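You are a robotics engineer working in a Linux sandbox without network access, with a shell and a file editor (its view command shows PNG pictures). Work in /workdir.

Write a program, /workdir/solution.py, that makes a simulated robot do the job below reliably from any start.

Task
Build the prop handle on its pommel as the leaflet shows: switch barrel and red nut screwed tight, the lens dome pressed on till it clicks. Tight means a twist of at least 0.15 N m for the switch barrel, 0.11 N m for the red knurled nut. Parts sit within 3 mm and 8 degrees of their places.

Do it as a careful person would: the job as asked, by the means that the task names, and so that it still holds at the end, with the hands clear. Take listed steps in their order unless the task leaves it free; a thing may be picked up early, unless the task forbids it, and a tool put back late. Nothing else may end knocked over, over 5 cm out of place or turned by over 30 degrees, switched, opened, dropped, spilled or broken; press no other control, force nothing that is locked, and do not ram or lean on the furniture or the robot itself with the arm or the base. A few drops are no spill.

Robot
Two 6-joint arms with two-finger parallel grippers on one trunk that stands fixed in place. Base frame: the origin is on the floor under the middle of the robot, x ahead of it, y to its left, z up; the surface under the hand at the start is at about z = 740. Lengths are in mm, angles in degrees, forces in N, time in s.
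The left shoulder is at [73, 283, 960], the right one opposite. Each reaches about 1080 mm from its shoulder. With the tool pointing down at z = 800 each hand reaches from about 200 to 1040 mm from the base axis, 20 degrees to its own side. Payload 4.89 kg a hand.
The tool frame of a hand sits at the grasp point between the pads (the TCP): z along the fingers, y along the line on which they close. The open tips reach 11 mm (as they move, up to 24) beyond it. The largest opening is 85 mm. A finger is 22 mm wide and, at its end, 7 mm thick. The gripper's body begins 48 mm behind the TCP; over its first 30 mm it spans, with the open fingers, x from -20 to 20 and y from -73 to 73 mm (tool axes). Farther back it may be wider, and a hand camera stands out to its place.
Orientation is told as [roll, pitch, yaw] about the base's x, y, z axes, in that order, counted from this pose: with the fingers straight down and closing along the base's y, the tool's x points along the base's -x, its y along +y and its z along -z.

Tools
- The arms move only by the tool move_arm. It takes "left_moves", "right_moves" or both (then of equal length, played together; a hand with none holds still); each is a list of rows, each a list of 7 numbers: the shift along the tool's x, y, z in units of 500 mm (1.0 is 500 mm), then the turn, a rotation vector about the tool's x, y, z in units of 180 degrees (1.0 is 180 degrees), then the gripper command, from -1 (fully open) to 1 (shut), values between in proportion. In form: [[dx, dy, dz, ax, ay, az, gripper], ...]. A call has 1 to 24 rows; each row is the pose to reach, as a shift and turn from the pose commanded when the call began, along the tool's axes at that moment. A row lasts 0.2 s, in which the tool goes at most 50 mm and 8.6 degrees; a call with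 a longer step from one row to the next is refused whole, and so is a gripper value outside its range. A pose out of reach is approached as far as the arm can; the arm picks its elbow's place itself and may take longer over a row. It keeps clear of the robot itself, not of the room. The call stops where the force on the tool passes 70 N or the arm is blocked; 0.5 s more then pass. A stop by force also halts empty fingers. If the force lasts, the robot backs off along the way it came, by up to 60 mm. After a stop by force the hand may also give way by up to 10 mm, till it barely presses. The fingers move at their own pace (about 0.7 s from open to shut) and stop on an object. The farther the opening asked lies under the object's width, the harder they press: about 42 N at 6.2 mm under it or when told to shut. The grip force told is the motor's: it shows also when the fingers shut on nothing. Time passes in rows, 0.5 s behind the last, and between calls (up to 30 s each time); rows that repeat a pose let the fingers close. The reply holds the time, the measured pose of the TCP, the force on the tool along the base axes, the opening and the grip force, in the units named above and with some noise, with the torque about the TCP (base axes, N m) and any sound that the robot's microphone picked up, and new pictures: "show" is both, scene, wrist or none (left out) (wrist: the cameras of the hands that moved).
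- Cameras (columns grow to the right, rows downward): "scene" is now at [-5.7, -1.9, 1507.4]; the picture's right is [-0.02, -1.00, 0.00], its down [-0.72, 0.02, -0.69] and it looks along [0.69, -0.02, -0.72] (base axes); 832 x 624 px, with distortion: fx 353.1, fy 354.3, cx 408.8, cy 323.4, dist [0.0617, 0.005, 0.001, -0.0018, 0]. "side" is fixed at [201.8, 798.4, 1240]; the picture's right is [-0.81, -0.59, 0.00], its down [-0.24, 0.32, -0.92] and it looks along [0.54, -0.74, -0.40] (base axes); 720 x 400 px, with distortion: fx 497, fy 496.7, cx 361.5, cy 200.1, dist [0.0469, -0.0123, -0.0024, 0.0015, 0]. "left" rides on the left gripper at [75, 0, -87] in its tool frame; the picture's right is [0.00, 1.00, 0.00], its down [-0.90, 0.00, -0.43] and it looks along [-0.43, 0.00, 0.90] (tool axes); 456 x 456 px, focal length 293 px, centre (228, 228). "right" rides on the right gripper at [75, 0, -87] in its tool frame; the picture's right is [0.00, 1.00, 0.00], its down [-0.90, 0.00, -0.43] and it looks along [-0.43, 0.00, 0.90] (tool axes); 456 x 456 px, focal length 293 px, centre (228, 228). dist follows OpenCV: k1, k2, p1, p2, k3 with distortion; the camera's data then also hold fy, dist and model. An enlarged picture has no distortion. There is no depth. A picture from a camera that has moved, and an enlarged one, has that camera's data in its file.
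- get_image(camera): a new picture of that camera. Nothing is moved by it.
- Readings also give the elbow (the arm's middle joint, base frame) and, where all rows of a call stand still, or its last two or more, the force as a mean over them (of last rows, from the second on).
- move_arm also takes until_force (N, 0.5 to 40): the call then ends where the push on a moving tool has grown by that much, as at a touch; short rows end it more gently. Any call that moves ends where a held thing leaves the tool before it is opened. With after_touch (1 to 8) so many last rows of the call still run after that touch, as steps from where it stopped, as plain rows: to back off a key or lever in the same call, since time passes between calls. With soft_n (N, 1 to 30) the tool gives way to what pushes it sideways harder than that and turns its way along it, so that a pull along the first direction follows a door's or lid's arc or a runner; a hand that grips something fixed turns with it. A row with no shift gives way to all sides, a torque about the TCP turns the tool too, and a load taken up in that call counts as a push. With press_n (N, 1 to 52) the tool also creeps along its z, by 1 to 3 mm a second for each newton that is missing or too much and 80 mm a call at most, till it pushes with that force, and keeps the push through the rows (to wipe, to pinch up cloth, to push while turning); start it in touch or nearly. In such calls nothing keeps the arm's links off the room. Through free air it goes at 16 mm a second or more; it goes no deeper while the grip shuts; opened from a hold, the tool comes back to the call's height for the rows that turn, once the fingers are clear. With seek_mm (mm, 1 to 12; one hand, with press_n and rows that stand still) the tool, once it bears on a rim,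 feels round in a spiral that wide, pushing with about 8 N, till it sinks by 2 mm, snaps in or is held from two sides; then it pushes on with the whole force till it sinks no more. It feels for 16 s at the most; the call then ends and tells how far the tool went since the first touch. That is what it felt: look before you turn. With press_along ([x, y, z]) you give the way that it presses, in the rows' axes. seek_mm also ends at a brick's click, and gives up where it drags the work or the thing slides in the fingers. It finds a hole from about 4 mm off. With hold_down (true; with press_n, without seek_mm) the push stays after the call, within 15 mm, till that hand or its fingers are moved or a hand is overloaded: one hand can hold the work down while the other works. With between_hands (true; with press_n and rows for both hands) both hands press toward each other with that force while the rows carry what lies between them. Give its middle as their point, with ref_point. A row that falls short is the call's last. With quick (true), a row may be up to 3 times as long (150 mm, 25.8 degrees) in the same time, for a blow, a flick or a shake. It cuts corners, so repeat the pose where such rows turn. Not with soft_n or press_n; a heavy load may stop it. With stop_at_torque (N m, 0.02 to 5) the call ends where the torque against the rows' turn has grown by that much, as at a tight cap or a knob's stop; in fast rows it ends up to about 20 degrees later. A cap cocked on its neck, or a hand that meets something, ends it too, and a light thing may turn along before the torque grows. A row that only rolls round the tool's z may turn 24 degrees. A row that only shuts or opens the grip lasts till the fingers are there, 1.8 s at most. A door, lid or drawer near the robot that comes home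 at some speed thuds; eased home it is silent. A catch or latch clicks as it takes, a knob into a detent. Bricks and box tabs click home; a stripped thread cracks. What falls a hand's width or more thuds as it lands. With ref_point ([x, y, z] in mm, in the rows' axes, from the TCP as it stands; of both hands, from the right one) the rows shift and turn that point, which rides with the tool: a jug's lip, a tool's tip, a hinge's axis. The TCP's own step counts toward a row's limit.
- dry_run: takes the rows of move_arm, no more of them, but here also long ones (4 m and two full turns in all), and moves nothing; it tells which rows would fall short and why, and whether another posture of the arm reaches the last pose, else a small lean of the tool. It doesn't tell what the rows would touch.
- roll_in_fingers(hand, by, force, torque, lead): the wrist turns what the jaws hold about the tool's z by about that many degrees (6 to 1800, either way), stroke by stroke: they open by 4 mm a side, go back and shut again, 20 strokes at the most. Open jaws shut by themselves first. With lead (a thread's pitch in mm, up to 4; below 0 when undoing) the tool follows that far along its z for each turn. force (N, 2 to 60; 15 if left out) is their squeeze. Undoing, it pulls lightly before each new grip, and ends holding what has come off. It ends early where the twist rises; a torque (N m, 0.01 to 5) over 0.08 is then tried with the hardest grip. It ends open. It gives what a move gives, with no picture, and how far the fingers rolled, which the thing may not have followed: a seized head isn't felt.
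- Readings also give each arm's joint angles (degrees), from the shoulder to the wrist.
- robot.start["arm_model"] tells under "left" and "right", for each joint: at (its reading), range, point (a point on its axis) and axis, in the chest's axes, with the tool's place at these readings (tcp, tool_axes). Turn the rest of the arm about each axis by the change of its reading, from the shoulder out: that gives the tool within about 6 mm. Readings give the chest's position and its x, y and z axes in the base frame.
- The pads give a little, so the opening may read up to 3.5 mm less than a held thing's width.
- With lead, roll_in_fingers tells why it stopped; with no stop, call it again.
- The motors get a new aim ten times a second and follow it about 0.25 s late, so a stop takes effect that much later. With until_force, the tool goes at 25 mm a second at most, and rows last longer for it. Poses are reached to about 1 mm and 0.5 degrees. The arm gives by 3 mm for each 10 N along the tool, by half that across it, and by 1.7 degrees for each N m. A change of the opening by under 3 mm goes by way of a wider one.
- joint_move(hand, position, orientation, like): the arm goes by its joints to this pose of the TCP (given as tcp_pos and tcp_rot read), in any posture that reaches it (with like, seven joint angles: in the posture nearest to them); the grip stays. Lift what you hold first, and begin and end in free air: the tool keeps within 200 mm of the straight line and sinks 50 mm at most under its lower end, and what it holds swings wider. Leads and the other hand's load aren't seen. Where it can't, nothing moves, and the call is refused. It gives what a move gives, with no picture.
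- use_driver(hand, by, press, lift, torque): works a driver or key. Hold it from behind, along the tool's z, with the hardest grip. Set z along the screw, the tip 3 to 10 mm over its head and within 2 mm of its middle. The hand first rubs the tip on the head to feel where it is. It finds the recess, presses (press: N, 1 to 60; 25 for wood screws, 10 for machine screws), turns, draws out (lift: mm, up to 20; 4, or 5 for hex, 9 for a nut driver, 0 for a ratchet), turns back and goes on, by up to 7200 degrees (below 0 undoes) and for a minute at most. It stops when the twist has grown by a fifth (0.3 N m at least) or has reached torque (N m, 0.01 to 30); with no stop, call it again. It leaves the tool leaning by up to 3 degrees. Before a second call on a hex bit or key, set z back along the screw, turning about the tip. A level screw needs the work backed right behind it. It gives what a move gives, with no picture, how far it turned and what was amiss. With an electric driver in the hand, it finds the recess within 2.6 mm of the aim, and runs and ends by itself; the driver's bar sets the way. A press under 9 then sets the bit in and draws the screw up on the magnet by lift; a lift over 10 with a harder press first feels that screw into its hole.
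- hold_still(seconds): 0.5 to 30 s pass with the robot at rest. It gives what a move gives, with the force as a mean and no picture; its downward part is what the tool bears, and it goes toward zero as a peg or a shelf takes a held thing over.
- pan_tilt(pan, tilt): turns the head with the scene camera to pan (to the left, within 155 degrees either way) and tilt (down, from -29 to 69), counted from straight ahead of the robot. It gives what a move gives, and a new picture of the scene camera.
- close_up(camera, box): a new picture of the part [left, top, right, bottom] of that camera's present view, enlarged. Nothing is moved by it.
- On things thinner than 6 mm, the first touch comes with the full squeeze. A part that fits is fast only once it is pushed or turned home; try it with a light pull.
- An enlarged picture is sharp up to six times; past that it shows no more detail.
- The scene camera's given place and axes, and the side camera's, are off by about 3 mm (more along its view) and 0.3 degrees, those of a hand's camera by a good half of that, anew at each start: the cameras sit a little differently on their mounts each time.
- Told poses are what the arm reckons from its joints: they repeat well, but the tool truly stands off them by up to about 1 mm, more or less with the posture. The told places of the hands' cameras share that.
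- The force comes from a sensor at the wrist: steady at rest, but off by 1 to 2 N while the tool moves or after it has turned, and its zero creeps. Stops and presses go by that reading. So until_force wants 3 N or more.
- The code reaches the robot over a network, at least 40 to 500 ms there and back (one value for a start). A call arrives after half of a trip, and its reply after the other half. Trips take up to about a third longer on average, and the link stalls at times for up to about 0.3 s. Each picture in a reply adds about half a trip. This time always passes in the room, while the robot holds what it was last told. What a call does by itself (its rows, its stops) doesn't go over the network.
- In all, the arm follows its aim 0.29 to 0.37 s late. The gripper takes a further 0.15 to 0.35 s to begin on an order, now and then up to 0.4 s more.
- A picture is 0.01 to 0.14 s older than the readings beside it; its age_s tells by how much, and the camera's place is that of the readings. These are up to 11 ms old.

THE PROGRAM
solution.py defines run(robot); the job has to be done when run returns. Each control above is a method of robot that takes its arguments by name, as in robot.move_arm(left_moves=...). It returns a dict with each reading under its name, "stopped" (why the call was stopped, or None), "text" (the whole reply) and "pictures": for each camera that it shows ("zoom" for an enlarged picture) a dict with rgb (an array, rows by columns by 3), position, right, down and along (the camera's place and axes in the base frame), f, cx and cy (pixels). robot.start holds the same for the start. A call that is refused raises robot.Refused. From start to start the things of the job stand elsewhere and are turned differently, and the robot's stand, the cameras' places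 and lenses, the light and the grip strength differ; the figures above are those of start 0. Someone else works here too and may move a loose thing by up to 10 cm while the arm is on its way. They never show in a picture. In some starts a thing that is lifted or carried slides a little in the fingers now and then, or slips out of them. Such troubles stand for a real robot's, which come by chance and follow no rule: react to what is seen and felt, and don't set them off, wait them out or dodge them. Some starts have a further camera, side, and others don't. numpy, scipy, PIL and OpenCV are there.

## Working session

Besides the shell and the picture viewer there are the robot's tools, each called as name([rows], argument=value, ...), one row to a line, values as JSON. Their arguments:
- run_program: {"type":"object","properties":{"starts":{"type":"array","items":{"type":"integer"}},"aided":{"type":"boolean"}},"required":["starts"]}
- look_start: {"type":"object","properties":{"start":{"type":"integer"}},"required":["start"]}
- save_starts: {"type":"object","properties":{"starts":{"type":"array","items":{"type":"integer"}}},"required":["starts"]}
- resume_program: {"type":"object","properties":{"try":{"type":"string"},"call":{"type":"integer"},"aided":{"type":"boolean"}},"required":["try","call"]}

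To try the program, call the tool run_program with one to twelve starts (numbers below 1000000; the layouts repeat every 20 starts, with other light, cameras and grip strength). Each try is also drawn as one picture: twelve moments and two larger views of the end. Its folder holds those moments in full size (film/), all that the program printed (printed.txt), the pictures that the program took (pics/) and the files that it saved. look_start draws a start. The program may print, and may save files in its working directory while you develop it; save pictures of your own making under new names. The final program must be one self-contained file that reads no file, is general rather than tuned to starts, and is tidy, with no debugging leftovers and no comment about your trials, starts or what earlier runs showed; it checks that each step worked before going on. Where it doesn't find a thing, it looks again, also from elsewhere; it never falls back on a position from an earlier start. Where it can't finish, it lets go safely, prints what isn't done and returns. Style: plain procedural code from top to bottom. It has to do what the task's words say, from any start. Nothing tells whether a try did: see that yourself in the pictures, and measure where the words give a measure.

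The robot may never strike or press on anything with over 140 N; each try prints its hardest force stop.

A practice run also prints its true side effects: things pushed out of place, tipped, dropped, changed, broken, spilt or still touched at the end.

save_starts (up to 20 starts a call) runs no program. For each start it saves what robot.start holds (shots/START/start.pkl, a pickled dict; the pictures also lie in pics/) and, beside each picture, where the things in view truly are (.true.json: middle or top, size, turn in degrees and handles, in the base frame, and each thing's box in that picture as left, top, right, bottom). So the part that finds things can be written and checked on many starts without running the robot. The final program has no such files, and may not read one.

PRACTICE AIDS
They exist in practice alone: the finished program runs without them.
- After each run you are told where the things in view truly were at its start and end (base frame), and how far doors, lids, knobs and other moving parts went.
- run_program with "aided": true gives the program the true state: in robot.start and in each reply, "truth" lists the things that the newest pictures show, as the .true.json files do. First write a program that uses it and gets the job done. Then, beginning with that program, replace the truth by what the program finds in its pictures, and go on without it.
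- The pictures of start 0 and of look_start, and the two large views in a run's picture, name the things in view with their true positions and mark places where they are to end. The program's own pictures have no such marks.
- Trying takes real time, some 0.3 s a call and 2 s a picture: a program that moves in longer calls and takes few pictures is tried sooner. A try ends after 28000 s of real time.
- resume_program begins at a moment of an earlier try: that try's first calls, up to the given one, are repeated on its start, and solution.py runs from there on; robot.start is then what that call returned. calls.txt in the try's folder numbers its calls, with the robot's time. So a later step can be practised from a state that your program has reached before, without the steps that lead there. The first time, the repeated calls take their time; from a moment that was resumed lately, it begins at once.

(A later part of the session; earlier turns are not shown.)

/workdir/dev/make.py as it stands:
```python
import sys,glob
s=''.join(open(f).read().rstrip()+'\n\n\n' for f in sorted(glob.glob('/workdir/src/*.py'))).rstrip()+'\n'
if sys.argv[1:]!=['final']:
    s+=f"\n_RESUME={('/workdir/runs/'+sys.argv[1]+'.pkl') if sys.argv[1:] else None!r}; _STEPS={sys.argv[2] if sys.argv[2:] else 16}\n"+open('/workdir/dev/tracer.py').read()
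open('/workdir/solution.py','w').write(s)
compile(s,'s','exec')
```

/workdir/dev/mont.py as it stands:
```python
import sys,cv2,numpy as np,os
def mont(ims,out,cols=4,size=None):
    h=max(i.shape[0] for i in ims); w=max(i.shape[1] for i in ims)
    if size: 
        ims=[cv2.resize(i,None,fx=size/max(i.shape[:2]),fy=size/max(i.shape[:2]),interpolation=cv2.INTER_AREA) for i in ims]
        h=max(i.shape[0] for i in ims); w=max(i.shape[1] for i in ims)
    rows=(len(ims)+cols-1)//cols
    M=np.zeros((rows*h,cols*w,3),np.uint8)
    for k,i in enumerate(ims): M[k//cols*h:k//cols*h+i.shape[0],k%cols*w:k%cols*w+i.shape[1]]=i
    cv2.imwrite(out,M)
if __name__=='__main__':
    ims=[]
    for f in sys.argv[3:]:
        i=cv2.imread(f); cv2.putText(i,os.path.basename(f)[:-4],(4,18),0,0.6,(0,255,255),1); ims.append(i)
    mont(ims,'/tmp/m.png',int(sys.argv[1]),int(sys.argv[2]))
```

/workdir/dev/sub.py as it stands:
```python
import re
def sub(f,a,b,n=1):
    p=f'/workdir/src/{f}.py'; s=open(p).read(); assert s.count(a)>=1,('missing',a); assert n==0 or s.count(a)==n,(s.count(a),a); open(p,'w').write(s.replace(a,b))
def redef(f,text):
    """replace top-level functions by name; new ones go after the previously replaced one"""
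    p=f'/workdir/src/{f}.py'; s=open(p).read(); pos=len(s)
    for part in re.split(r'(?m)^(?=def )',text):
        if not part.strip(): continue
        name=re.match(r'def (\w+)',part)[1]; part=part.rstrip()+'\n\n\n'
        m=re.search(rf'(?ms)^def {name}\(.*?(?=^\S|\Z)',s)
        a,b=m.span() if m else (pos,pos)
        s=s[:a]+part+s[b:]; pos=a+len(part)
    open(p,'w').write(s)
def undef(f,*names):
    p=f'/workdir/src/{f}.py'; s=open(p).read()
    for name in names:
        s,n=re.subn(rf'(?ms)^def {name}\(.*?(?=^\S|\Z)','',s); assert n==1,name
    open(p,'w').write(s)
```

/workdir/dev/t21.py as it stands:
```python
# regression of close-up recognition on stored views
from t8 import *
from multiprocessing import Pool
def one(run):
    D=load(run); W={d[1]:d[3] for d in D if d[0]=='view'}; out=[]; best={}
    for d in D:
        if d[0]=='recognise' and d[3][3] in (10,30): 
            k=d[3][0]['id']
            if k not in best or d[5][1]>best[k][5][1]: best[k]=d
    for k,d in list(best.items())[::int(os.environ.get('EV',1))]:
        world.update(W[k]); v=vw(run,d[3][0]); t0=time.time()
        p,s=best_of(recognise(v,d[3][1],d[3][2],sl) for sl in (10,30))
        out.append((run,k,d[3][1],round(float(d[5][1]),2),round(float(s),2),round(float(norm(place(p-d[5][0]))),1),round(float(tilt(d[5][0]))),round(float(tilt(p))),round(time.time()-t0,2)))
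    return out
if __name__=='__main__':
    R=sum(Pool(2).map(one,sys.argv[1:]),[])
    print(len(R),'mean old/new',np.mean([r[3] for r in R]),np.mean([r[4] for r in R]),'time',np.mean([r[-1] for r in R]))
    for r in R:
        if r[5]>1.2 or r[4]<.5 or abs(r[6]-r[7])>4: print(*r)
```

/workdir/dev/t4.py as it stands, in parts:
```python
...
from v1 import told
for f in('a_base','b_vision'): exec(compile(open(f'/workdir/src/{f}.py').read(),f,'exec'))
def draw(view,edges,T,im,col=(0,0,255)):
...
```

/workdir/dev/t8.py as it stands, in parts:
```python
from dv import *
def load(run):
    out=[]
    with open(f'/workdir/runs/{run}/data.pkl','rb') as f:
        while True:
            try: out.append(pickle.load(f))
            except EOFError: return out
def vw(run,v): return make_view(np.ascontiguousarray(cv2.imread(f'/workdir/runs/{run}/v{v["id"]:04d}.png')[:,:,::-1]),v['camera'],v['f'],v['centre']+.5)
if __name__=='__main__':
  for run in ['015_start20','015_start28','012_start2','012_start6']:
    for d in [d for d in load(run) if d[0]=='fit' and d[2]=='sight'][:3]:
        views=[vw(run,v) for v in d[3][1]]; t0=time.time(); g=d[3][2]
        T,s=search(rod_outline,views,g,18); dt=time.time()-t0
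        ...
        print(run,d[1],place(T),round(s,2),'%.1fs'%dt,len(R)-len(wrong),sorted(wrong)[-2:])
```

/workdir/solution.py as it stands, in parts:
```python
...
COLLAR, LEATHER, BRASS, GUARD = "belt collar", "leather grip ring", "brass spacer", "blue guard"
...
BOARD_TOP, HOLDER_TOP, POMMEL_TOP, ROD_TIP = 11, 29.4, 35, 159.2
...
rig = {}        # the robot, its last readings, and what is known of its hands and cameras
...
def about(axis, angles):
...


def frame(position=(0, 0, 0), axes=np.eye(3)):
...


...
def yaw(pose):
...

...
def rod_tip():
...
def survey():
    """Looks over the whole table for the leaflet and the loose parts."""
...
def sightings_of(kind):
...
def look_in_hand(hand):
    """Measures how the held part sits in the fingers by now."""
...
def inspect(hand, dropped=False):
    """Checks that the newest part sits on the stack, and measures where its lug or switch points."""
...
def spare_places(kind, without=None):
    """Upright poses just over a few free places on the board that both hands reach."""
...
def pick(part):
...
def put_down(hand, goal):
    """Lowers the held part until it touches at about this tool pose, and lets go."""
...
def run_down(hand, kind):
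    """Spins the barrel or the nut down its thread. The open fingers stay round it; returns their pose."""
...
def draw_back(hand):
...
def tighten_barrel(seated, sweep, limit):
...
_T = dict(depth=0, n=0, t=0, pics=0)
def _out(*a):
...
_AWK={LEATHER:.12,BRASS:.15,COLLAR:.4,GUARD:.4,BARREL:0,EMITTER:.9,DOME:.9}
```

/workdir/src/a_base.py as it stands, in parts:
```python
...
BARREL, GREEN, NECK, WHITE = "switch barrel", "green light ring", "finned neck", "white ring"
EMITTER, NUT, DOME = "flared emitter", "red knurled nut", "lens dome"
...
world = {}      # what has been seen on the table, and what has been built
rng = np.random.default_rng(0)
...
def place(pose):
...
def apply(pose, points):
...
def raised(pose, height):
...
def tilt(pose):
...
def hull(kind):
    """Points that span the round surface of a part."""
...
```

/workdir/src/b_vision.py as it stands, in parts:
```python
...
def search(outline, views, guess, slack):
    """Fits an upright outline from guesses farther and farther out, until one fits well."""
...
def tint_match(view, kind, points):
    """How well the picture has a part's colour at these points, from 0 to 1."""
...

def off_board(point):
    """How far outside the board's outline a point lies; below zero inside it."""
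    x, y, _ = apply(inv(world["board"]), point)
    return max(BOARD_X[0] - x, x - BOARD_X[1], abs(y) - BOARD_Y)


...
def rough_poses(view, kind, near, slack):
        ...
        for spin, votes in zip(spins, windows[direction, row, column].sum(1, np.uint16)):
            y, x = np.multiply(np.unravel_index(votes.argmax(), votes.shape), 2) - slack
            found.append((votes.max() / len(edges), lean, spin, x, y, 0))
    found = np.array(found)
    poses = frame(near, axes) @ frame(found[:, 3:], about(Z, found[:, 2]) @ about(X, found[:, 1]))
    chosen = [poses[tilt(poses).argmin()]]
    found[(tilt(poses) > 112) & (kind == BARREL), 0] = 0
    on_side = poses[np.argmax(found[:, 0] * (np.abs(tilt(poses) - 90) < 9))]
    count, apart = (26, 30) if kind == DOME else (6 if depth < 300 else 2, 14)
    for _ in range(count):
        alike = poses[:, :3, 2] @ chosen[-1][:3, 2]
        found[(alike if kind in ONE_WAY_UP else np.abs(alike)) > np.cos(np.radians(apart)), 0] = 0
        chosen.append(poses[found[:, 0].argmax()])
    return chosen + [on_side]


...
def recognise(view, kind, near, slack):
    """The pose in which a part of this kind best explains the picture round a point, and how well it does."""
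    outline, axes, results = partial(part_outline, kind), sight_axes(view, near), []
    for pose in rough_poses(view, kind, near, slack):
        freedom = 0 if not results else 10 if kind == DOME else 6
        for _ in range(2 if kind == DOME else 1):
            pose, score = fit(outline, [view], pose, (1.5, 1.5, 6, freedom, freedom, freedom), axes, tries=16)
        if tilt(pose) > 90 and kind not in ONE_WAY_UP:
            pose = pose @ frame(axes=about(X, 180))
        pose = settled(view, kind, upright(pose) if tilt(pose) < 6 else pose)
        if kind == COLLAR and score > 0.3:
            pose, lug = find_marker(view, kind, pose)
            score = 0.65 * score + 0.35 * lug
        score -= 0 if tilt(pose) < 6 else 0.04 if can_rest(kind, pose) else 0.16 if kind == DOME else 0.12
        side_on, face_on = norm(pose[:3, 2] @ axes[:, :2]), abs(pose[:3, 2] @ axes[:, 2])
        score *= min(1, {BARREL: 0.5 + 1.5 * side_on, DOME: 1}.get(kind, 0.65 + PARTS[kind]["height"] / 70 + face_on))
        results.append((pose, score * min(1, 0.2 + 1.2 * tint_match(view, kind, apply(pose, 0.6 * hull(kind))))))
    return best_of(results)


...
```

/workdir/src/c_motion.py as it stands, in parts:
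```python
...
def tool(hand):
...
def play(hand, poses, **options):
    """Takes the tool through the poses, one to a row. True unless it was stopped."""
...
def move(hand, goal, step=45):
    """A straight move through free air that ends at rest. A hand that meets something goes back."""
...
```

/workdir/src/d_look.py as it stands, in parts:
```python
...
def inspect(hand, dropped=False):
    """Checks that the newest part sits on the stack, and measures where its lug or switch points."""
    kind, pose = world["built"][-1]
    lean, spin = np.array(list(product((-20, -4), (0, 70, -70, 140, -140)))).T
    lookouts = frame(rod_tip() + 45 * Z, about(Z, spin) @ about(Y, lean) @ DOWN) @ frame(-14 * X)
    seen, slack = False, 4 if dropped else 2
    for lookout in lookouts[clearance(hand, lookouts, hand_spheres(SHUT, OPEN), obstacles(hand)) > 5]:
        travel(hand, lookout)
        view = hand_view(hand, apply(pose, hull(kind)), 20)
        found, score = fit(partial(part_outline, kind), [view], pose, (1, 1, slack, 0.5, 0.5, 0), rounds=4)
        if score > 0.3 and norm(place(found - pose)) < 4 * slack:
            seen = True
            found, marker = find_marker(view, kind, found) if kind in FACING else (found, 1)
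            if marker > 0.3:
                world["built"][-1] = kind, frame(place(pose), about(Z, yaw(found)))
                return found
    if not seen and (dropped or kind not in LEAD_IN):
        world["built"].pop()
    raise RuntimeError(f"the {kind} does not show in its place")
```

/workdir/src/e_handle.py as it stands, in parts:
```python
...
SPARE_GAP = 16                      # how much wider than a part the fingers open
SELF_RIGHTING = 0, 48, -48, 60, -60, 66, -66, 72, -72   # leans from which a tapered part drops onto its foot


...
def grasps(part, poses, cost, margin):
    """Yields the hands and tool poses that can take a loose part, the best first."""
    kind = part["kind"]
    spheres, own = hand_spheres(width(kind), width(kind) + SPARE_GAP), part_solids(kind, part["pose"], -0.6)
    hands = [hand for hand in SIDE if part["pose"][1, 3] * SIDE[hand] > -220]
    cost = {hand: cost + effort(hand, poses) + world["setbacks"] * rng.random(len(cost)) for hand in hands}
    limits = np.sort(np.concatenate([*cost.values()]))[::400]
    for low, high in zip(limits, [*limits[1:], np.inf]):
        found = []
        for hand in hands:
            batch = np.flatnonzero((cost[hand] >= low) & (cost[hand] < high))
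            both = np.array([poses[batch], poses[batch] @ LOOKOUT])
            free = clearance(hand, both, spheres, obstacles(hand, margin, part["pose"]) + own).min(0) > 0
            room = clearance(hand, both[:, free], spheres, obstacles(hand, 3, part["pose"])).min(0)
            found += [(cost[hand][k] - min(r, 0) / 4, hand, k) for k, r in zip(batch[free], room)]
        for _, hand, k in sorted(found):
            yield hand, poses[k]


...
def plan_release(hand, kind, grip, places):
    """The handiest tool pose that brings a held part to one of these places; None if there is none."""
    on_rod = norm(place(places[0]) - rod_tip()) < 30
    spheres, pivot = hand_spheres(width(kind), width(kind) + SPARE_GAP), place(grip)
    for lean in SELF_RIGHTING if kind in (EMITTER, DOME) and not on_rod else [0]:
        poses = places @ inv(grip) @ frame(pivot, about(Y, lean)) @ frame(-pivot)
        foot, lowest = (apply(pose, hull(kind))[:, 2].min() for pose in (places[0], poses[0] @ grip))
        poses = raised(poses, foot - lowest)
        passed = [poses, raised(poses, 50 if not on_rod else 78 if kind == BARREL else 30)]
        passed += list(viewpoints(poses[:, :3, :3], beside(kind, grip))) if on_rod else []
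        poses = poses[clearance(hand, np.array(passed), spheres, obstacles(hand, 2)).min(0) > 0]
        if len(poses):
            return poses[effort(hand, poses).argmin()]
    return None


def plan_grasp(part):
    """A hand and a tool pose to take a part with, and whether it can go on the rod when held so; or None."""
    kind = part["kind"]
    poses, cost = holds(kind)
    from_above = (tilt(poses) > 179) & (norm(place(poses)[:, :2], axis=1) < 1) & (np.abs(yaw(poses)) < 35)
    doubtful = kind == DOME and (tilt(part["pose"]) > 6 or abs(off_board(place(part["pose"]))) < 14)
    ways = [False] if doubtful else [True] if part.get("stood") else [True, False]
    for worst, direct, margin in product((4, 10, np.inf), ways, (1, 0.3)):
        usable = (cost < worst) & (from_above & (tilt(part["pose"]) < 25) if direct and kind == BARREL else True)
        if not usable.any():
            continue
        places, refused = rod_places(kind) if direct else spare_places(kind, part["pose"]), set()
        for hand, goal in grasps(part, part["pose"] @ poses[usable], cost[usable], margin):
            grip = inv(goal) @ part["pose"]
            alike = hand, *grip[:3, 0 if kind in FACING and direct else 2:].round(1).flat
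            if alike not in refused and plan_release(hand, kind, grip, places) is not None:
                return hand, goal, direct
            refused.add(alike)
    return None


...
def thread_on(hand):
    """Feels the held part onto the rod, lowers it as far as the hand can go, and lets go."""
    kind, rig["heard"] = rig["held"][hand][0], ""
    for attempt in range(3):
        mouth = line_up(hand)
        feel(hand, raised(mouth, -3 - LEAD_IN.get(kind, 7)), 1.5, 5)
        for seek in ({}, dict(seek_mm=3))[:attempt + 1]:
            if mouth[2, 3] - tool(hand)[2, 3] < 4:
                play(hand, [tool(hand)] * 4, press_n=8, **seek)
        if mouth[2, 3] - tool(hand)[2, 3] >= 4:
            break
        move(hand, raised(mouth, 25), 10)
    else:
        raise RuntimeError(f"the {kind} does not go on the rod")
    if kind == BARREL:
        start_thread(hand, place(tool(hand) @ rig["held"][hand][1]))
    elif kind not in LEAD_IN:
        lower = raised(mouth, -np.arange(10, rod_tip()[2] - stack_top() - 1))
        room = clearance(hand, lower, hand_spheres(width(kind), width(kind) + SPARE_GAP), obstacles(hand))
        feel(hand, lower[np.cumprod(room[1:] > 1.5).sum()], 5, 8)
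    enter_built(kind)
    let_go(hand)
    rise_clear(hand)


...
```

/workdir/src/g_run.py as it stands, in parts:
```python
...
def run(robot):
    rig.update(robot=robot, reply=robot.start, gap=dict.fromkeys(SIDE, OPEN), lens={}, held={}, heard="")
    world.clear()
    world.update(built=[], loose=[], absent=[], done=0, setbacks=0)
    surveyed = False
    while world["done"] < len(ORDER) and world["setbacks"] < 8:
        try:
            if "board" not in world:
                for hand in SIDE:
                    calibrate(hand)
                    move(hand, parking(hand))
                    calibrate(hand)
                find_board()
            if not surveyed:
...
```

```bash
cd /workdir; n=$(grep -n 'LAID' runs/025_start52/trace.txt | head -1 | cut -d: -f1); tail -n +$((n-2)) runs/025_start52/trace.txt | grep -v -E 'state|clear_h|survey|line_up|look_in' | cut -c1-230 | head -48; echo; grep -A12 'build green' runs/025_start57/trace.txt | grep -E 'pick|recog' | cut -c1-150 | head -20
```

```text
 118  254.2   fit (#118) (<735.9 48.6 741.2 t0.4 y0> 0.78) d [-3.01  0.32  1.61]
 118  254.2   parts gre[773, -345]t0:0.79 fla[770, -61]t0:0.79 bra[865, 217]t0:0.76 lea[709, -22]t0:0.76 lea[616, -32]t90:0.75 lea[677, 404]t0:0.75 len[568, -111]t0:0.74 whi[689, -153]t0:0.73 fin[644, -304]t0:0.68 red[862, -243]t0
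 118  254.2  LAID
 118  254.2  build leather grip ring
 118  254.2   pick (leather grip ring <709.0 -21.6 759.5 t0.0 y-103> 0.76)
 118  254.2    plan (right <709.0 -21.6 777.5 t0.0v y-143> True) grip <0.0 -0.0 17.9 t0.0v y-40> [ 21.   0.   0. -15.] 0.1s
 120  268.5    recognise #120 leather grip ring -> (<708.7 -20.8 759.5 t0.0 y-52> 0.71)
 120  268.5    recognise #120 leather grip ring -> (<708.7 -20.8 759.5 t0.0 y-52> 0.71)
 120  268.5    recognise #120 brass spacer -> (<712.0 -18.2 754.5 t0.0 y-81> 0.59)
 120  268.5    plan (right <708.7 -20.8 777.5 t0.0v y-142> True) grip <-0.0 0.0 17.9 t0.0v y-90> [ 21.   0.   0. -16.] 0.1s
 122  274.3    feel 0 <708.8 -20.8 777.3 t0.2v y-142> err [ 0.05  0.01 -0.18] F [ 0.  -0.2  0.8]
 123  276.3    grip 33.1 38.9 F [0.  0.2 0.2]
 124  278.3   thread_on right
 129  284.4     search (#127 #129) (<738.9 48.9 898.6 t0.0 y-0> 0.66) d [-0.05  0.6  -0.15]
 130  284.4      fit (#130) (<760.5 31.7 931.9 t5.9 y-50> 0.62) d [-1.01 -0.7   1.54]
 130  284.4      fit (#130) (<760.5 31.7 931.9 t5.9 y-50> 0.63) d [-1.05 -0.73  1.59]
 133  292.1    feel 0 <739.9 49.9 914.0 t0.4v y-140> err [0.21 0.33 0.39] F [-0.7 -0.6  0.3]
 134  295.5    feel 0 <739.6 49.1 854.0 t0.3v y-140> err [-0.09 -0.47 -0.61] F [ 0.1  0.  -0.1]
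 136  299.5   inspect right
 138  301.9    fit (#138) (<737.6 48.3 822.9 t0.1 y0> 0.58) d [-1.37  0.03  3.32]
 138  301.9  build brass spacer
 138  301.9   pick (brass spacer <864.9 217.4 743.5 t0.0 y-65> 0.76)
 138  301.9    plan (left <864.9 217.4 764.3 t0.0v y175> True) grip <0.0 -0.0 20.7 t0.0v y-120> [-5.  0.  0.  0.] 0.0s
 142  312.3    recognise #142 brass spacer -> (<866.6 217.6 743.5 t0.0 y-67> 0.75)
 142  312.3    recognise #142 brass spacer -> (<866.6 217.6 743.5 t0.0 y-67> 0.75)
 142  312.3    recognise #142 leather grip ring -> (<863.1 217.9 748.5 t0.0 y-94> 0.26)
 142  312.3    plan (left <866.6 217.6 764.3 t0.0v y173> True) grip <0.0 0.0 20.7 t0.0v y-120> [-5.  0.  0.  2.] 0.1s
 144  318.0    feel 0 <866.2 217.1 764.4 t0.2v y173> err [-0.38 -0.51  0.14] F [-0.2  0.3 -0.4]
 145  320.0    grip 34.8 38.4 F [ 0.1 -0.3  0. ]
 146  321.8   thread_on left
 150  326.3     search (#148 #150) (<739.2 48.1 898.7 t0.0 y0> 0.47) d [ 0.33 -0.16 -0.04]
 151  326.3      fit (#151) (<736.4 16.9 922.3 t5.5 y-80> 0.73) d [-0.17  0.07 -0.01]
 151  326.3      fit (#151) (<736.4 16.9 922.3 t5.5 y-80> 0.74) d [-0.18  0.07 -0.01]
 154  335.1    feel 0 <738.8 47.6 914.0 t0.4v y160> err [-0.16 -0.59  0.15] F [-0.1 -0.1 -0.5]
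 155  338.5    feel 0 <738.8 48.5 855.1 t0.1v y160> err [-0.16  0.31  0.25] F [-0.1  0.  -0.5]
 157  342.3   inspect left
 159  344.4    fit (#159) (<738.7 48.6 833.0 t0.5 y0> 0.60) d [-0.2   0.38  0.41]
 159  344.4  build leather grip ring
 159  344.4   pick (leather grip ring <616.3 -31.7 767.0 t89.6 y120> 0.75)
 159  344.4    plan (right <628.6 -29.6 785.2 t32.3v y-142> True) grip <0.9 0.0 22.1 t60.0v y113> [ 21. -32.   7. -15.] 1.6s
 162  354.1    recognise #162 leather grip ring -> (<614.4 -30.9 767.0 t89.9 y-60> 0.52)
 162  354.1    recognise #162 leather grip ring -> (<614.4 -31.0 767.0 t90.0 y-60> 0.55)
 162  354.1    recognise #162 brass spacer -> (<616.3 -27.4 759.0 t75.2 y-60> 0.28)
 162  354.1    plan (right <600.6 -40.1 778.3 t54.1v y-157> True) grip <-0.6 0.0 20.1 t36.0v y-82> [19. 53. 12. -3.] 0.1s
 164  358.9    recognise #164 leather grip ring -> (<613.7 -31.7 769.0 t89.6 y120> 0.62)
 164  358.9    recognise #164 leather grip ring -> (<613.7 -31.7 769.0 t89.6 y120> 0.62)
 164  358.9    recognise #164 finned neck -> (<615.5 -30.6 768.1 t84.4 y121> 0.17)
 164  358.9    recognise #164 flared emitter -> (<625.5 -30.0 764.7 t85.4 y76> 0.06)

 545  992.2   pick (green light ring <551.6 5.7 753.4 t38.0 y0> 0.78)
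 547 1001.2    recognise #547 green light ring -> (<553.1 5.7 751.4 t27.5 y-94> 0.29)
 547 1001.2    recognise #547 green light ring -> (<553.1 5.7 751.4 t27.5 y-94> 0.29)
 547 1001.2    !! pick RuntimeError('the green light ring is not where it was seen')
 553 1008.4   pick (green light ring <551.6 5.7 753.4 t38.0 y0> 0.58)
 555 1018.0    recognise #555 green light ring -> (<553.4 5.8 751.4 t27.3 y-118> 0.27)
 555 1018.0    recognise #555 green light ring -> (<553.4 5.8 751.4 t27.3 y-118> 0.27)
 555 1018.0    !! pick RuntimeError('the green light ring is not where it was seen')
 561 1025.3   pick (green light ring <551.6 5.7 753.4 t38.1 y0> 0.38)
 563 1035.2    recognise #563 green light ring -> (<553.3 5.9 751.2 t26.7 y-59> 0.29)
 563 1035.2    recognise #563 green light ring -> (<553.3 5.9 751.2 t26.7 y-59> 0.29)
 563 1035.2    !! pick RuntimeError('the green light ring is not where it was seen')
 569 1042.4   pick (green light ring <956.5 -45.2 757.2 t77.8 y104> 0.31)
 572 1054.1    recognise #572 green light ring -> (<960.0 -34.0 756.6 t0.0 y-78> 0.13)
 572 1054.1    recognise #572 green light ring -> (<952.7 -37.2 773.6 t58.1 y-17> 0.31)
 572 1054.1    recognise #572 lens dome -> (<952.3 -44.5 781.8 t75.6v y80> 0.24)
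 572 1054.1    !! pick RuntimeError('the green light ring is not where it was seen')
 615 1129.0   pick (green light ring <551.6 5.7 753.4 t38.0 y0> 0.78)
 618 1140.3    recognise #618 green light ring -> (<553.2 6.4 751.4 t27.5 y-113> 0.34)
 618 1140.3    recognise #618 green light ring -> (<553.2 6.4 751.4 t27.5 y-113> 0.34)
```

```bash
cd /workdir; n=$(grep -n 'LAID' runs/025_start52/trace.txt | head -1 | cut -d: -f1); tail -n +$((n-2)) runs/025_start52/trace.txt | grep -v -E 'state|clear_h|survey|line_up|look_in' | cut -c1-200 | sed -n '49,85p' | grep -v recognise; python dev/mont.py 5 310 runs/025_start57/v0547.png $(ls runs/025_start52/v01[78]*.png | head -5)  $(ls runs/025_start53/v004*.png | head -2) $(ls runs/025_start54/v004*.png | head -2)
```

```text
 164  358.9    plan (right <624.9 -30.0 785.2 t32.7v y-142> True) grip <0.9 -0.0 19.8 t60.0v y90> [ 21. -32.   8. -15.] 1.5s
 166  365.8    plan (right <601.2 -37.3 777.0 t54.1v y-144> True) grip <-0.6 -0.0 17.7 t36.0v y-74> [22. 54.  4. -8.] 0.1s
 168  370.4    plan (right <626.7 -30.9 786.7 t34.3v y-140> True) grip <0.9 0.0 22.1 t60.0v y85> [ 20. -33.  10. -18.] 1.5s
 171  381.8    feel 0 <627.0 -30.4 786.3 t34.4v y-140> err [ 0.27  0.45 -0.44] F [-0.1  0.   0. ]
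 172  383.6    grip 33.1 38.4 F [-0.2  0.4  0.1]
 173  385.6   thread_on right
 177  391.6     search (#175 #177) (<740.4 50.2 900.0 t0.1 y-0> 0.37) d [1.43 1.92 1.26]
 178  391.6      fit (#178) (<724.5 8.3 924.7 t5.6 y130> 0.51) d [-0.59 -0.49  0.67]
 178  391.6      fit (#178) (<724.4 8.2 924.7 t5.6 y130> 0.51) d [-0.66 -0.55  0.66]
 182  401.8    feel 10.00 <724.8 41.6 920.6 t59.4v y-148> err [-0.2  -0.27 10.  ] F [0.4 0.2 1.4]
 183  403.6    press 8  [728.6, 43.4, 920.7] [-1.1, -0.7, 5.2]
 189  410.6     search (#187 #189) (<738.3 48.3 897.5 t0.0 y-0> 0.29) d [-0.61  0.04 -1.24]
 190  410.6      fit (#190) (<725.4 8.7 924.7 t6.2 y130> 0.49) d [-0.14 -0.19 -0.02]
 190  410.6      fit (#190) (<725.3 8.7 924.7 t6.2 y130> 0.49) d [-0.16 -0.21 -0.02]
 194  420.2    feel 11.28 <723.0 39.8 919.4 t60.0v y-148> err [-0.1  -0.39 11.28] F [-0.6  0.1  0.3]
 195  422.0    press 8  [726.6, 42.3, 919.9] [-1.5, -0.7, 5.2]
 196  437.8    >> the right tool went since the first touch: [63.7, 36.1, -36.8]
 196  437.8    press 8 3 [790.8, 78.4, 882.9] [-0.2, 0.1, 0.0]
 198  441.6    feel 59.52 <773.5 68.4 882.5 t55.3v y-148> err [50.4  28.21 14.38] F [1.8 1.3 1.1]
 199  443.4     >> heard: thud
 200  445.1   inspect right
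 202  447.7    fit (#202) (<738.5 49.9 846.0 t0.1 y-0> 0.10) d [-0.46  1.59  0.49]
 204  451.3    fit (#204) (<738.3 48.9 848.0 t0.2 y0> 0.15) d [-0.59  0.61  2.41]
 206  456.8    fit (#206) (<738.3 49.7 844.9 t0.1 y0> 0.10) d [-0.65  1.47 -0.62]
 209  465.2    fit (#209) (<739.7 48.9 848.3 t0.1 y0> 0.17) d [0.79 0.64 2.8 ]
 211  470.5    fit (#211) (<738.2 49.5 847.4 t0.1 y0> 0.20) d [-0.75  1.2   1.9 ]
```

View /tmp/m.png

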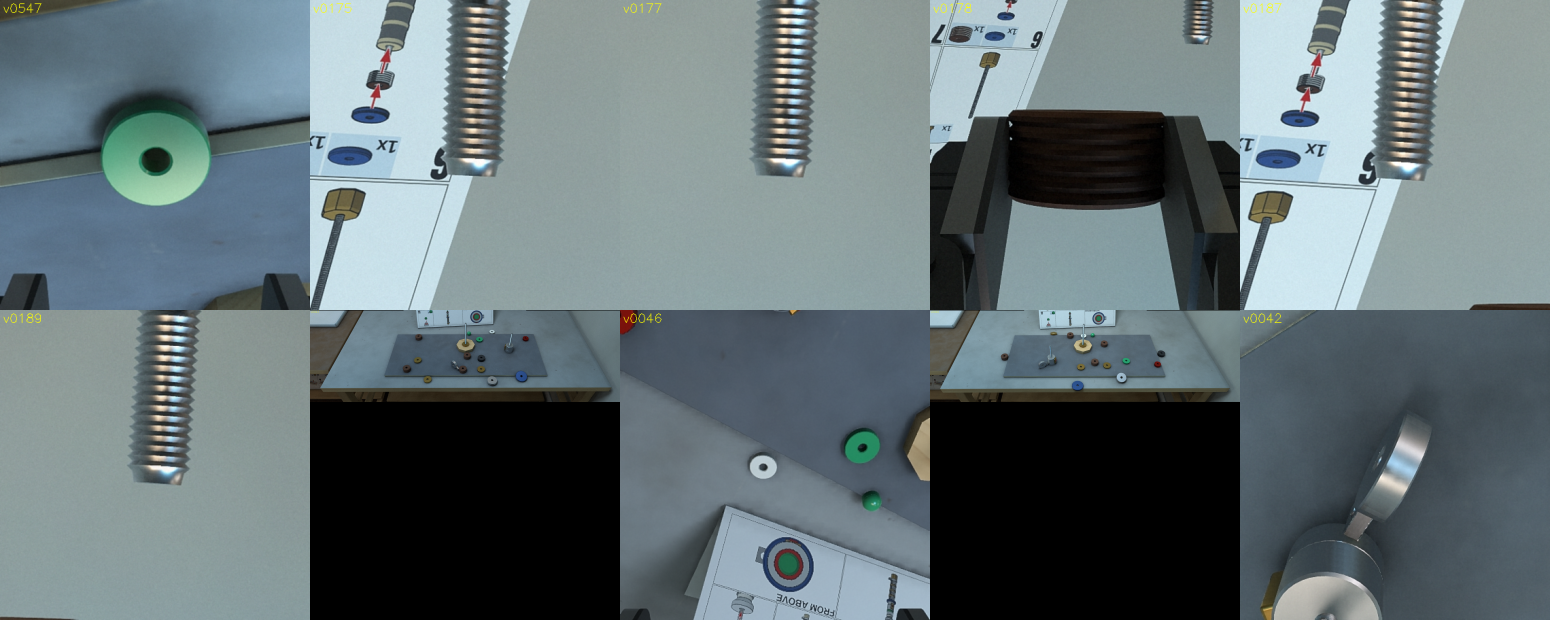

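```bash
cd /workdir; for s in 53 54 43; do echo == $s; n=$(grep -n 'LAID' runs/025_start$s/trace.txt | head -1 | cut -d: -f1); tail -n +$n runs/025_start$s/trace.txt | grep -E 'pick \(b|plan|recognise.*belt|put_down|thread_on|!!' | uniq | cut -c13-130 | head -$([ $s = 43 ] && echo 12 || echo 16); done; python - <<'E'
import glob,re,numpy as np,collections
S=collections.defaultdict(list)
for f in glob.glob('/workdir/runs/0[12][925]*/trace.txt'):
    L=open(f).read().split('\n')
    for i,l in enumerate(L):
        m=re.search(r' build (.*)',l)
        if m: k=m[1]
        if ' inspect ' in l and '!!' not in l:
            m=re.search(r'fit .*> ([\d.]+)\) d \[(.*)\]',L[i+1])
            if m: S[k].append((float(m[1]),float(m[2].split()[2])))
for k,v in S.items():
    v=np.array(v); print(k,len(v),np.sort(v[:,0])[:7],np.median(v[:,0]),'dz',np.percentile(v[:,1],(0,5,50,95,100)).round(1))
E
```

```text
== 53
  pick (belt collar <1125.4 -144.3 757.6 t80.7 y-178> 0.44)
   plan_grasp (belt collar <1125.4 -144.3 757.6 t80.7 y-178> 0.44) -> None
   recognise #49 belt collar -> (<1132.0 -143.1 765.4 t0.0 y-60> 0.06)
   recognise #49 belt collar -> (<1126.2 -151.8 757.2 t89.8 y-174> 0.07)
   !! pick RuntimeError('the belt collar is not where it was seen')
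  pick (belt collar <844.2 -204.7 768.0 t89.8 y-172> 0.45)
   plan (right <840.4 -216.9 784.9 t44.4v y110> True) grip <-3.0 0.0 21.0 t48.0v y-151> [-7.  4. 44. 72.] 0.6s
   recognise #68 belt collar -> (<857.6 -203.1 773.7 t0.0 y-32> 0.02)
   recognise #68 belt collar -> (<884.7 -189.6 768.0 t65.0 y100> 0.17)
   !! pick RuntimeError('the belt collar is not where it was seen')
  pick (belt collar <656.7 50.9 768.2 t89.7 y-136> 0.58)
   plan (left <665.6 50.6 787.3 t25.1v y128> True) grip <0.0 -0.0 21.0 t72.0v y-105> [-18. -24.  -7.  32.] 0.4s
   recognise #99 belt collar -> (<656.3 50.1 768.2 t89.5 y-133> 0.62)
   recognise #99 belt collar -> (<656.3 50.1 768.2 t89.5 y45> 0.62)
   plan (right <659.0 51.4 791.1 t18.9v y131> True) grip <-6.0 0.0 22.3 t72.0v y50> [ 24. -13.  14.  70.] 2.0s
   recognise #103 belt collar -> (<657.3 49.4 768.6 t83.8 y-105> 0.45)
== 54
  pick (belt collar <660.6 138.0 768.8 t89.4 y-59> 0.56)
   plan_grasp (belt collar <660.6 138.0 768.8 t89.4 y-59> 0.56) -> None
   recognise #42 belt collar -> (<667.1 130.5 769.3 t81.4 y-51> 0.32)
   recognise #42 belt collar -> (<668.4 128.2 769.3 t81.4 y-23> 0.32)
   !! pick RuntimeError('the belt collar is not where it was seen')
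  pick (belt collar <660.5 138.0 768.8 t89.5 y-59> 0.35)
   plan_grasp (belt collar <660.5 138.0 768.8 t89.5 y-59> 0.35) -> None
   recognise #50 belt collar -> (<668.3 128.2 769.3 t81.3 y131> 0.35)
   recognise #50 belt collar -> (<668.3 128.2 769.3 t81.3 y171> 0.27)
   !! pick RuntimeError('the belt collar is not where it was seen')
  pick (belt collar <1176.1 -408.3 758.4 t79.2 y-23> 0.31)
   plan_grasp (belt collar <1176.1 -408.3 758.4 t79.2 y-23> 0.31) -> None
   recognise #65 belt collar -> (<1173.0 -416.3 753.3 t0.0 y-91> 0.00)
   recognise #65 belt collar -> (<1191.0 -428.4 783.8 t0.0 y-91> 0.01)
   !! pick RuntimeError('the belt collar is not where it was seen')
  pick (belt collar <555.8 -67.4 758.2 t82.5 y-87> 0.43)
== 43
  pick (belt collar <592.7 41.4 769.6 t89.0 y-49> 0.49)
   plan (left <581.8 41.3 789.3 t34.9v y-127> True) grip <3.0 0.0 22.3 t60.0v y-67> [-32.  27.  23. -74.] 0.6s
   recognise #42 belt collar -> (<591.3 41.2 769.4 t89.8 y-47> 0.73)
   plan (left <592.9 51.0 788.2 t34.3v y-147> True) grip <-3.0 0.0 21.0 t60.0v y-113> [-10.  -6. -34. -47.] 0.4s
   recognise #44 belt collar -> (<590.2 39.4 770.0 t82.0 y-75> 0.46)
   recognise #44 belt collar -> (<591.4 41.4 769.6 t89.9 y-47> 0.45)
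   plan (right <578.6 31.2 783.6 t46.3v y-132> True) grip <0.0 0.0 19.7 t36.0v y-12> [ 28.  46.   5. -14.] 0.0s
   recognise #48 belt collar -> (<592.6 42.3 769.4 t89.4 y-47> 0.73)
   plan (left <597.8 55.1 787.2 t44.5v y-152> True) grip <-3.0 0.0 22.3 t48.0v y-119> [ -7. -19. -41. -36.] 0.4s
   recognise #51 belt collar -> (<591.4 41.7 769.6 t89.7 y-47> 0.64)
   plan (left <581.7 40.7 788.4 t34.0v y-127> True) grip <3.0 -0.0 21.0 t60.0v y-67> [-33.  24.  25. -75.] 0.4s
  thread_on left
belt collar 48 [0.61 0.61 0.61 0.62 0.62 0.63 0.63] 0.69 dz [1.8 2.1 2.9 3.6 4.2]
leather grip ring 111 [0.1  0.41 0.45 0.45 0.46 0.48 0.48] 0.54 dz [0.5 0.9 2.2 3.4 4. ]
brass spacer 84 [0.03 0.54 0.55 0.55 0.56 0.56 0.56] 0.62 dz [-1.2 -0.6  0.5  1.4  2.6]
blue guard 27 [0.63 0.65 0.66 0.66 0.68 0.68 0.68] 0.73 dz [-1.2 -1.1  0.1  1.3  1.7]
switch barrel 188 [0.53 0.53 0.54 0.54 0.55 0.55 0.55] 0.63 dz [-1.3 -1.1 -0.3  0.8  3.6]
green light ring 26 [0.56 0.56 0.57 0.57 0.59 0.6  0.61] 0.625 dz [0.3 0.8 1.7 3.  3.3]
finned neck 26 [0.6  0.61 0.65 0.67 0.67 0.68 0.68] 0.7 dz [-1.4 -1.2 -0.1  1.2  1.4]
white ring 24 [0.57 0.57 0.59 0.6  0.6  0.6  0.62] 0.63 dz [-0.2 -0.2  0.5  1.7  1.9]
flared emitter 24 [0.59 0.63 0.63 0.63 0.63 0.64 0.64] 0.655 dz [-1.  -0.7 -0.   1.2  1.4]
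red knurled nut 69 [0.46 0.46 0.47 0.47 0.47 0.47 0.48] 0.51 dz [-0.8 -0.4  1.3  3.3  6.7]
lens dome 20 [0.68 0.7  0.72 0.74 0.74 0.74 0.74] 0.75 dz [-0.   0.2  1.4  3.1  3.1]
```

```bash
cd /workdir/dev; python - <<'E'
from sub import *
sub('e_handle','''SELF_RIGHTING = 0, 48, -48, 60, -60, 66, -66, 72, -72   # leans from which a tapered part drops onto its foot
''','''SELF_RIGHTING = {BARREL: 0, EMITTER: 72, DOME: 72}  # the lean from which these drop onto their foot; rings: 36
''')
sub('e_handle','''    for lean in SELF_RIGHTING if kind in (EMITTER, DOME) and not on_rod else [0]:
''','''    most = 0 if on_rod else SELF_RIGHTING.get(kind, 36)
    for lean in sorted(range(-most, most + 1, 12), key=abs):
''')
sub('e_handle','''    ways = [False] if doubtful else [True] if part.get("stood") else [True, False]
    for worst, direct, margin in product((4, 10, np.inf), ways, (1, 0.3)):
        usable = (cost < worst) & (from_above & (tilt(part["pose"]) < 25) if direct and kind == BARREL else True)
        if not usable.any():
            continue
''','''    ways = [False] if doubtful else [True] if part.get("stood") and tilt(part["pose"]) < 6 else [True, False]
    preferred = (True, 4), (False, 4), (False, 10), (True, 10), (False, np.inf), (True, np.inf)
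    for (direct, worst), margin in product(preferred, (1, 0.3)):
        usable = (cost < worst) & (from_above & (tilt(part["pose"]) < 25) if direct and kind == BARREL else True)
        if direct not in ways or not usable.any():
            continue
''')
sub('e_handle','''        for seek in ({}, dict(seek_mm=3))[:attempt + 1]:
            if mouth[2, 3] - tool(hand)[2, 3] < 4:
                play(hand, [tool(hand)] * 4, press_n=8, **seek)
        if mouth[2, 3] - tool(hand)[2, 3] >= 4:
            break
        move(hand, raised(mouth, 25), 10)
''','''        for seek in ({}, dict(seek_mm=3))[:attempt + 1]:
            if mouth[2, 3] - tool(hand)[2, 3] < 4:
                play(hand, [tool(hand)] * 4, press_n=8, press_along=(-tool(hand)[2, :3]).tolist(), **seek)
        x, y, z = place(tool(hand) - mouth)
        if z <= -4 and np.hypot(x, y) < 6:
            break
        move(hand, raised(tool(hand), 25 - z), 10)
''')
sub('b_vision','''        results.append((pose, score * min(1, 0.2 + 1.2 * tint_match(view, kind, apply(pose, 0.6 * hull(kind))))))
''','''        colour = tint_match(view, kind, apply(pose, 0.6 * hull(kind)))
        results.append((pose, score * min(1, (0.55 if close_by(view, near) else 0.2) + 1.2 * colour)))
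''')
sub('b_vision','6 if depth < 300 else 2','6 if close_by(view, near) else 2')
sub('b_vision','''def off_board(point):''','''def close_by(view, point):
    return norm(point - place(view["camera"])) < 300


def off_board(point):''')
sub('d_look','if score > 0.3 and norm(place(found - pose)) < 4 * slack:','if score > 0.38 and norm(place(found - pose)) < 4 * slack:')
sub('e_handle','world["setbacks"] * rng.random','min(world["setbacks"], 3) * rng.random')
sub('g_run','world["setbacks"] < 8','world["setbacks"] < 12')
E
grep -A14 -m1 '200  445.1   inspect' ../runs/025_start52/trace.txt | tail -9 | cut -c1-120; python t21.py 025_start{50,51,52,53,54,55,56,57,58,43}
```

```text
 213  474.1    fit (#213) (<738.3 48.9 848.0 t0.0 y0> 0.19) d [-0.64  0.67  2.41]
 215  479.4    fit (#215) (<738.4 50.4 844.7 t0.2 y-0> 0.15) d [-0.51  2.19 -0.86]
 218  487.6    fit (#218) (<741.5 47.6 840.4 t0.4 y-0> 0.46) d [ 2.56 -0.67 -5.17]
 218  487.6  state
 218  487.6  build brass spacer
 218  487.6   pick (brass spacer <730.5 414.3 751.5 t30.7 y-39> 0.57)
 218  487.6    plan (left <730.8 424.8 769.3 t30.7v y-82> True) grip <-0.0 0.0 20.7 t0.0v y-40> [ 22. -13. -28. -71.] 0.
 221  496.7    recognise #221 brass spacer -> (<730.5 415.1 751.4 t30.2 y-23> 0.70)
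 221  496.7    recognise #221 brass spacer -> (<730.5 415.1 751.4 t30.2 y-23> 0.70)
286 mean old/new 0.6808391608391607 0.6927272727272727 time 0.6130419580419579
025_start50 225 switch barrel 0.45 0.46 0.3 0 0 1.28
025_start52 268 brass spacer 0.41 0.41 0.0 25 25 0.32
025_start52 286 brass spacer 0.22 0.21 0.0 0 0 0.35
025_start52 316 brass spacer 0.4 0.4 0.0 25 25 0.34
025_start52 348 brass spacer 0.27 0.24 11.3 0 0 0.34
025_start52 366 brass spacer 0.47 0.47 0.0 25 25 0.34
025_start52 413 brass spacer 0.45 0.45 0.0 24 24 0.34
025_start53 49 belt collar 0.07 0.08 3.7 90 63 0.18
025_start53 68 belt collar 0.17 0.18 0.2 65 65 0.34
025_start53 103 belt collar 0.45 0.47 0.1 84 83 1.04
025_start53 106 belt collar 0.18 0.41 7.8 89 89 0.63
025_start53 114 belt collar 0.2 0.25 0.1 90 90 0.89
025_start53 122 belt collar 0.42 0.47 11.7 90 90 0.59
025_start53 125 belt collar 0.18 0.43 1.8 90 90 0.65
025_start53 133 belt collar 0.22 0.22 0.0 90 90 0.3
025_start53 151 belt collar 0.21 0.15 18.7 88 90 0.29
025_start54 42 belt collar 0.32 0.34 0.0 81 81 1.14
025_start54 50 belt collar 0.35 0.35 0.0 81 81 1.04
025_start54 65 belt collar 0.01 0.01 0.1 0 0 0.31
025_start54 84 belt collar 0.06 0.15 37.0 0 0 0.32
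025_start54 93 belt collar 0.14 0.14 0.0 90 90 0.34
025_start54 117 belt collar 0.04 0.07 0.2 87 87 0.37
025_start54 137 belt collar 0.12 0.15 19.9 89 90 0.38
025_start54 172 belt collar 0.11 0.11 0.0 40 40 0.2
025_start57 572 green light ring 0.31 0.37 7.2 58 87 0.35
025_start43 44 belt collar 0.46 0.46 2.3 82 90 1.15
```

```bash
cd /workdir/dev; python - <<'E'
import glob,re,numpy as np,collections
S=[]
for f in glob.glob('/workdir/runs/0[12][925]*/trace.txt'):
    L=open(f).read().split('\n')
    for i,l in enumerate(L):
        m=re.search(r' build (.*)',l)
        if m: k=m[1]
        if ' inspect ' in l and '!!' not in l:
            m=re.search(r'fit .*> ([\d.]+)\) d \[(.*)\]',L[i+1])
            if m and float(m[1])>.38: d=list(map(float,m[2].split())); S.append((round(float(np.hypot(*d[:2])),1),d[2],k))
print(sorted(S)[-8:])
from sub import *
sub('d_look','''        if score > 0.38 and norm(place(found - pose)) < 4 * slack:
''','''        x, y, z = place(found - pose)
        if score > 0.38 and np.hypot(x, y) < 2 * slack and -3.5 < z < 4 * slack:
''')
E
cat > x_awk.py <<'E'

_b2 = build
def _things():
    r = rig['robot'].get_image(camera='scene'); T = r['truth']; return T['things'] if isinstance(T, dict) else T
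def _stack():
    S = sorted([t for t in _things() if 'centre' in t and norm(np.subtract(t['centre'][:2], rod_tip()[:2])) < 12], key=lambda t: t['centre'][2])
    return ' '.join(f"{t['centre'][2]:.0f}" for t in S)
def _lay(kind, lean, g):
    part = locate(kind)
    P = spare_places(kind, part['pose']) @ frame(axes=about(Y, -lean))
    P = raised(P, world['board'][2, 3] + BOARD_TOP + 4 - apply(P[0], hull(kind))[:, 2].min())
    keep = plan_release; SR = dict(SELF_RIGHTING); SELF_RIGHTING[kind] = 0
    def pr(hand, k, grip, places):
        a = np.degrees(np.arctan2(grip[1, 1], grip[1, 0])) - 90
        return keep(hand, k, grip, np.concatenate([P @ frame(axes=about(Z, s - a)) for s in (0, 180)]))
    globals()['plan_release'] = pr
    try:
        hand, direct = pick(part)
        goal = pr(hand, kind, look_in_hand(hand), P)
    finally: globals()['plan_release'] = keep; SELF_RIGHTING.clear(); SELF_RIGHTING.update(SR)
    if goal is None: raise RuntimeError('dev: cannot lay')
    put_down(hand, goal); world['loose'].pop()
def build(kind):
    if _T.get('laid') != world['done']:
        _T['laid'] = world['done']
        g = np.random.default_rng(int(abs(rig['robot'].start['pictures']['scene']['f']) * 1000) + world['done'] + _SEED)
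        if g.random() < _AWK.get(world['done'], 0):
            _out('LAY', kind); _lay(kind, 90, g); what = 90
            if kind == EMITTER and g.random() < 0.5: survey(); _lay(kind, 180, g); what = 180
            survey(); _out('LAID', [(t['centre'], t.get('tilt')) for t in _things() if kind in t['name'] and t['centre'][2] < 780])
    return _b2(kind)
E
cat > x_ident.py <<'E'

_loc = locate
def locate(kind):
    if kind in (LEATHER, BRASS):
        T = rig['robot'].start['truth']; T = T['things'] if isinstance(T, dict) else T
        _T.setdefault('rev', abs(rod_tip()[1] + 52) < 9)
        import json, glob
        best = None
        for f in glob.glob('/workdir/shots/*/pics/*.true.json'):
            U = [t for t in json.load(open(f))['things'] if t['name'] in (LEATHER, BRASS)]
            if len(U) == 7 and sum(min(norm(np.subtract(u['centre'], t['centre'])) for t in T if 'centre' in t) < 5 for u in U) >= 4: best = U
        want = best[7 - world['done'] if _T['rev'] else world['done'] - 1]
        for p in sightings_of(kind):
            if norm(place(p['pose'])[:2] - want['centre'][:2]) < 20: return p
    return _loc(kind)
def fasten_barrel(hand):
    t = 0
    for k in range(6):
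        if t < 0.1: run_down(hand, BARREL); draw_back(hand)
        seated = inspect(hand); _out('CURVE', f'T{t:.2f} y{yaw(seated) % 360:.0f}', _stack())
        if t > 0.48 or 'crack' in rig['heard'] or k == 5: break
        t = tighten_barrel(seated, 45, 0.3 if t < 0.2 else 0.55)
E
cd ..; python dev/make.py; cat dev/x_awk.py dev/x_ident.py >> solution.py; echo "_SEED=0; _AWK={6:.3,7:.6,8:.4,10:.4,11:.6,12:.4,13:1,14:.6,15:1}" >> solution.py; python -c "import solution"; ls shots | tr '\n' ' '
```

```text
[(1.9, 3.66, 'belt collar'), (2.0, 2.1, 'leather grip ring'), (2.0, 2.34, 'belt collar'), (2.0, 3.07, 'belt collar'), (2.0, 3.11, 'green light ring'), (2.0, 3.33, 'belt collar'), (2.1, -0.52, 'flared emitter'), (2.2, 0.46, 'lens dome')]
0 1 10 11 12 13 14 15 16 17 18 19 2 3 4 5 6 7 8 9 
```

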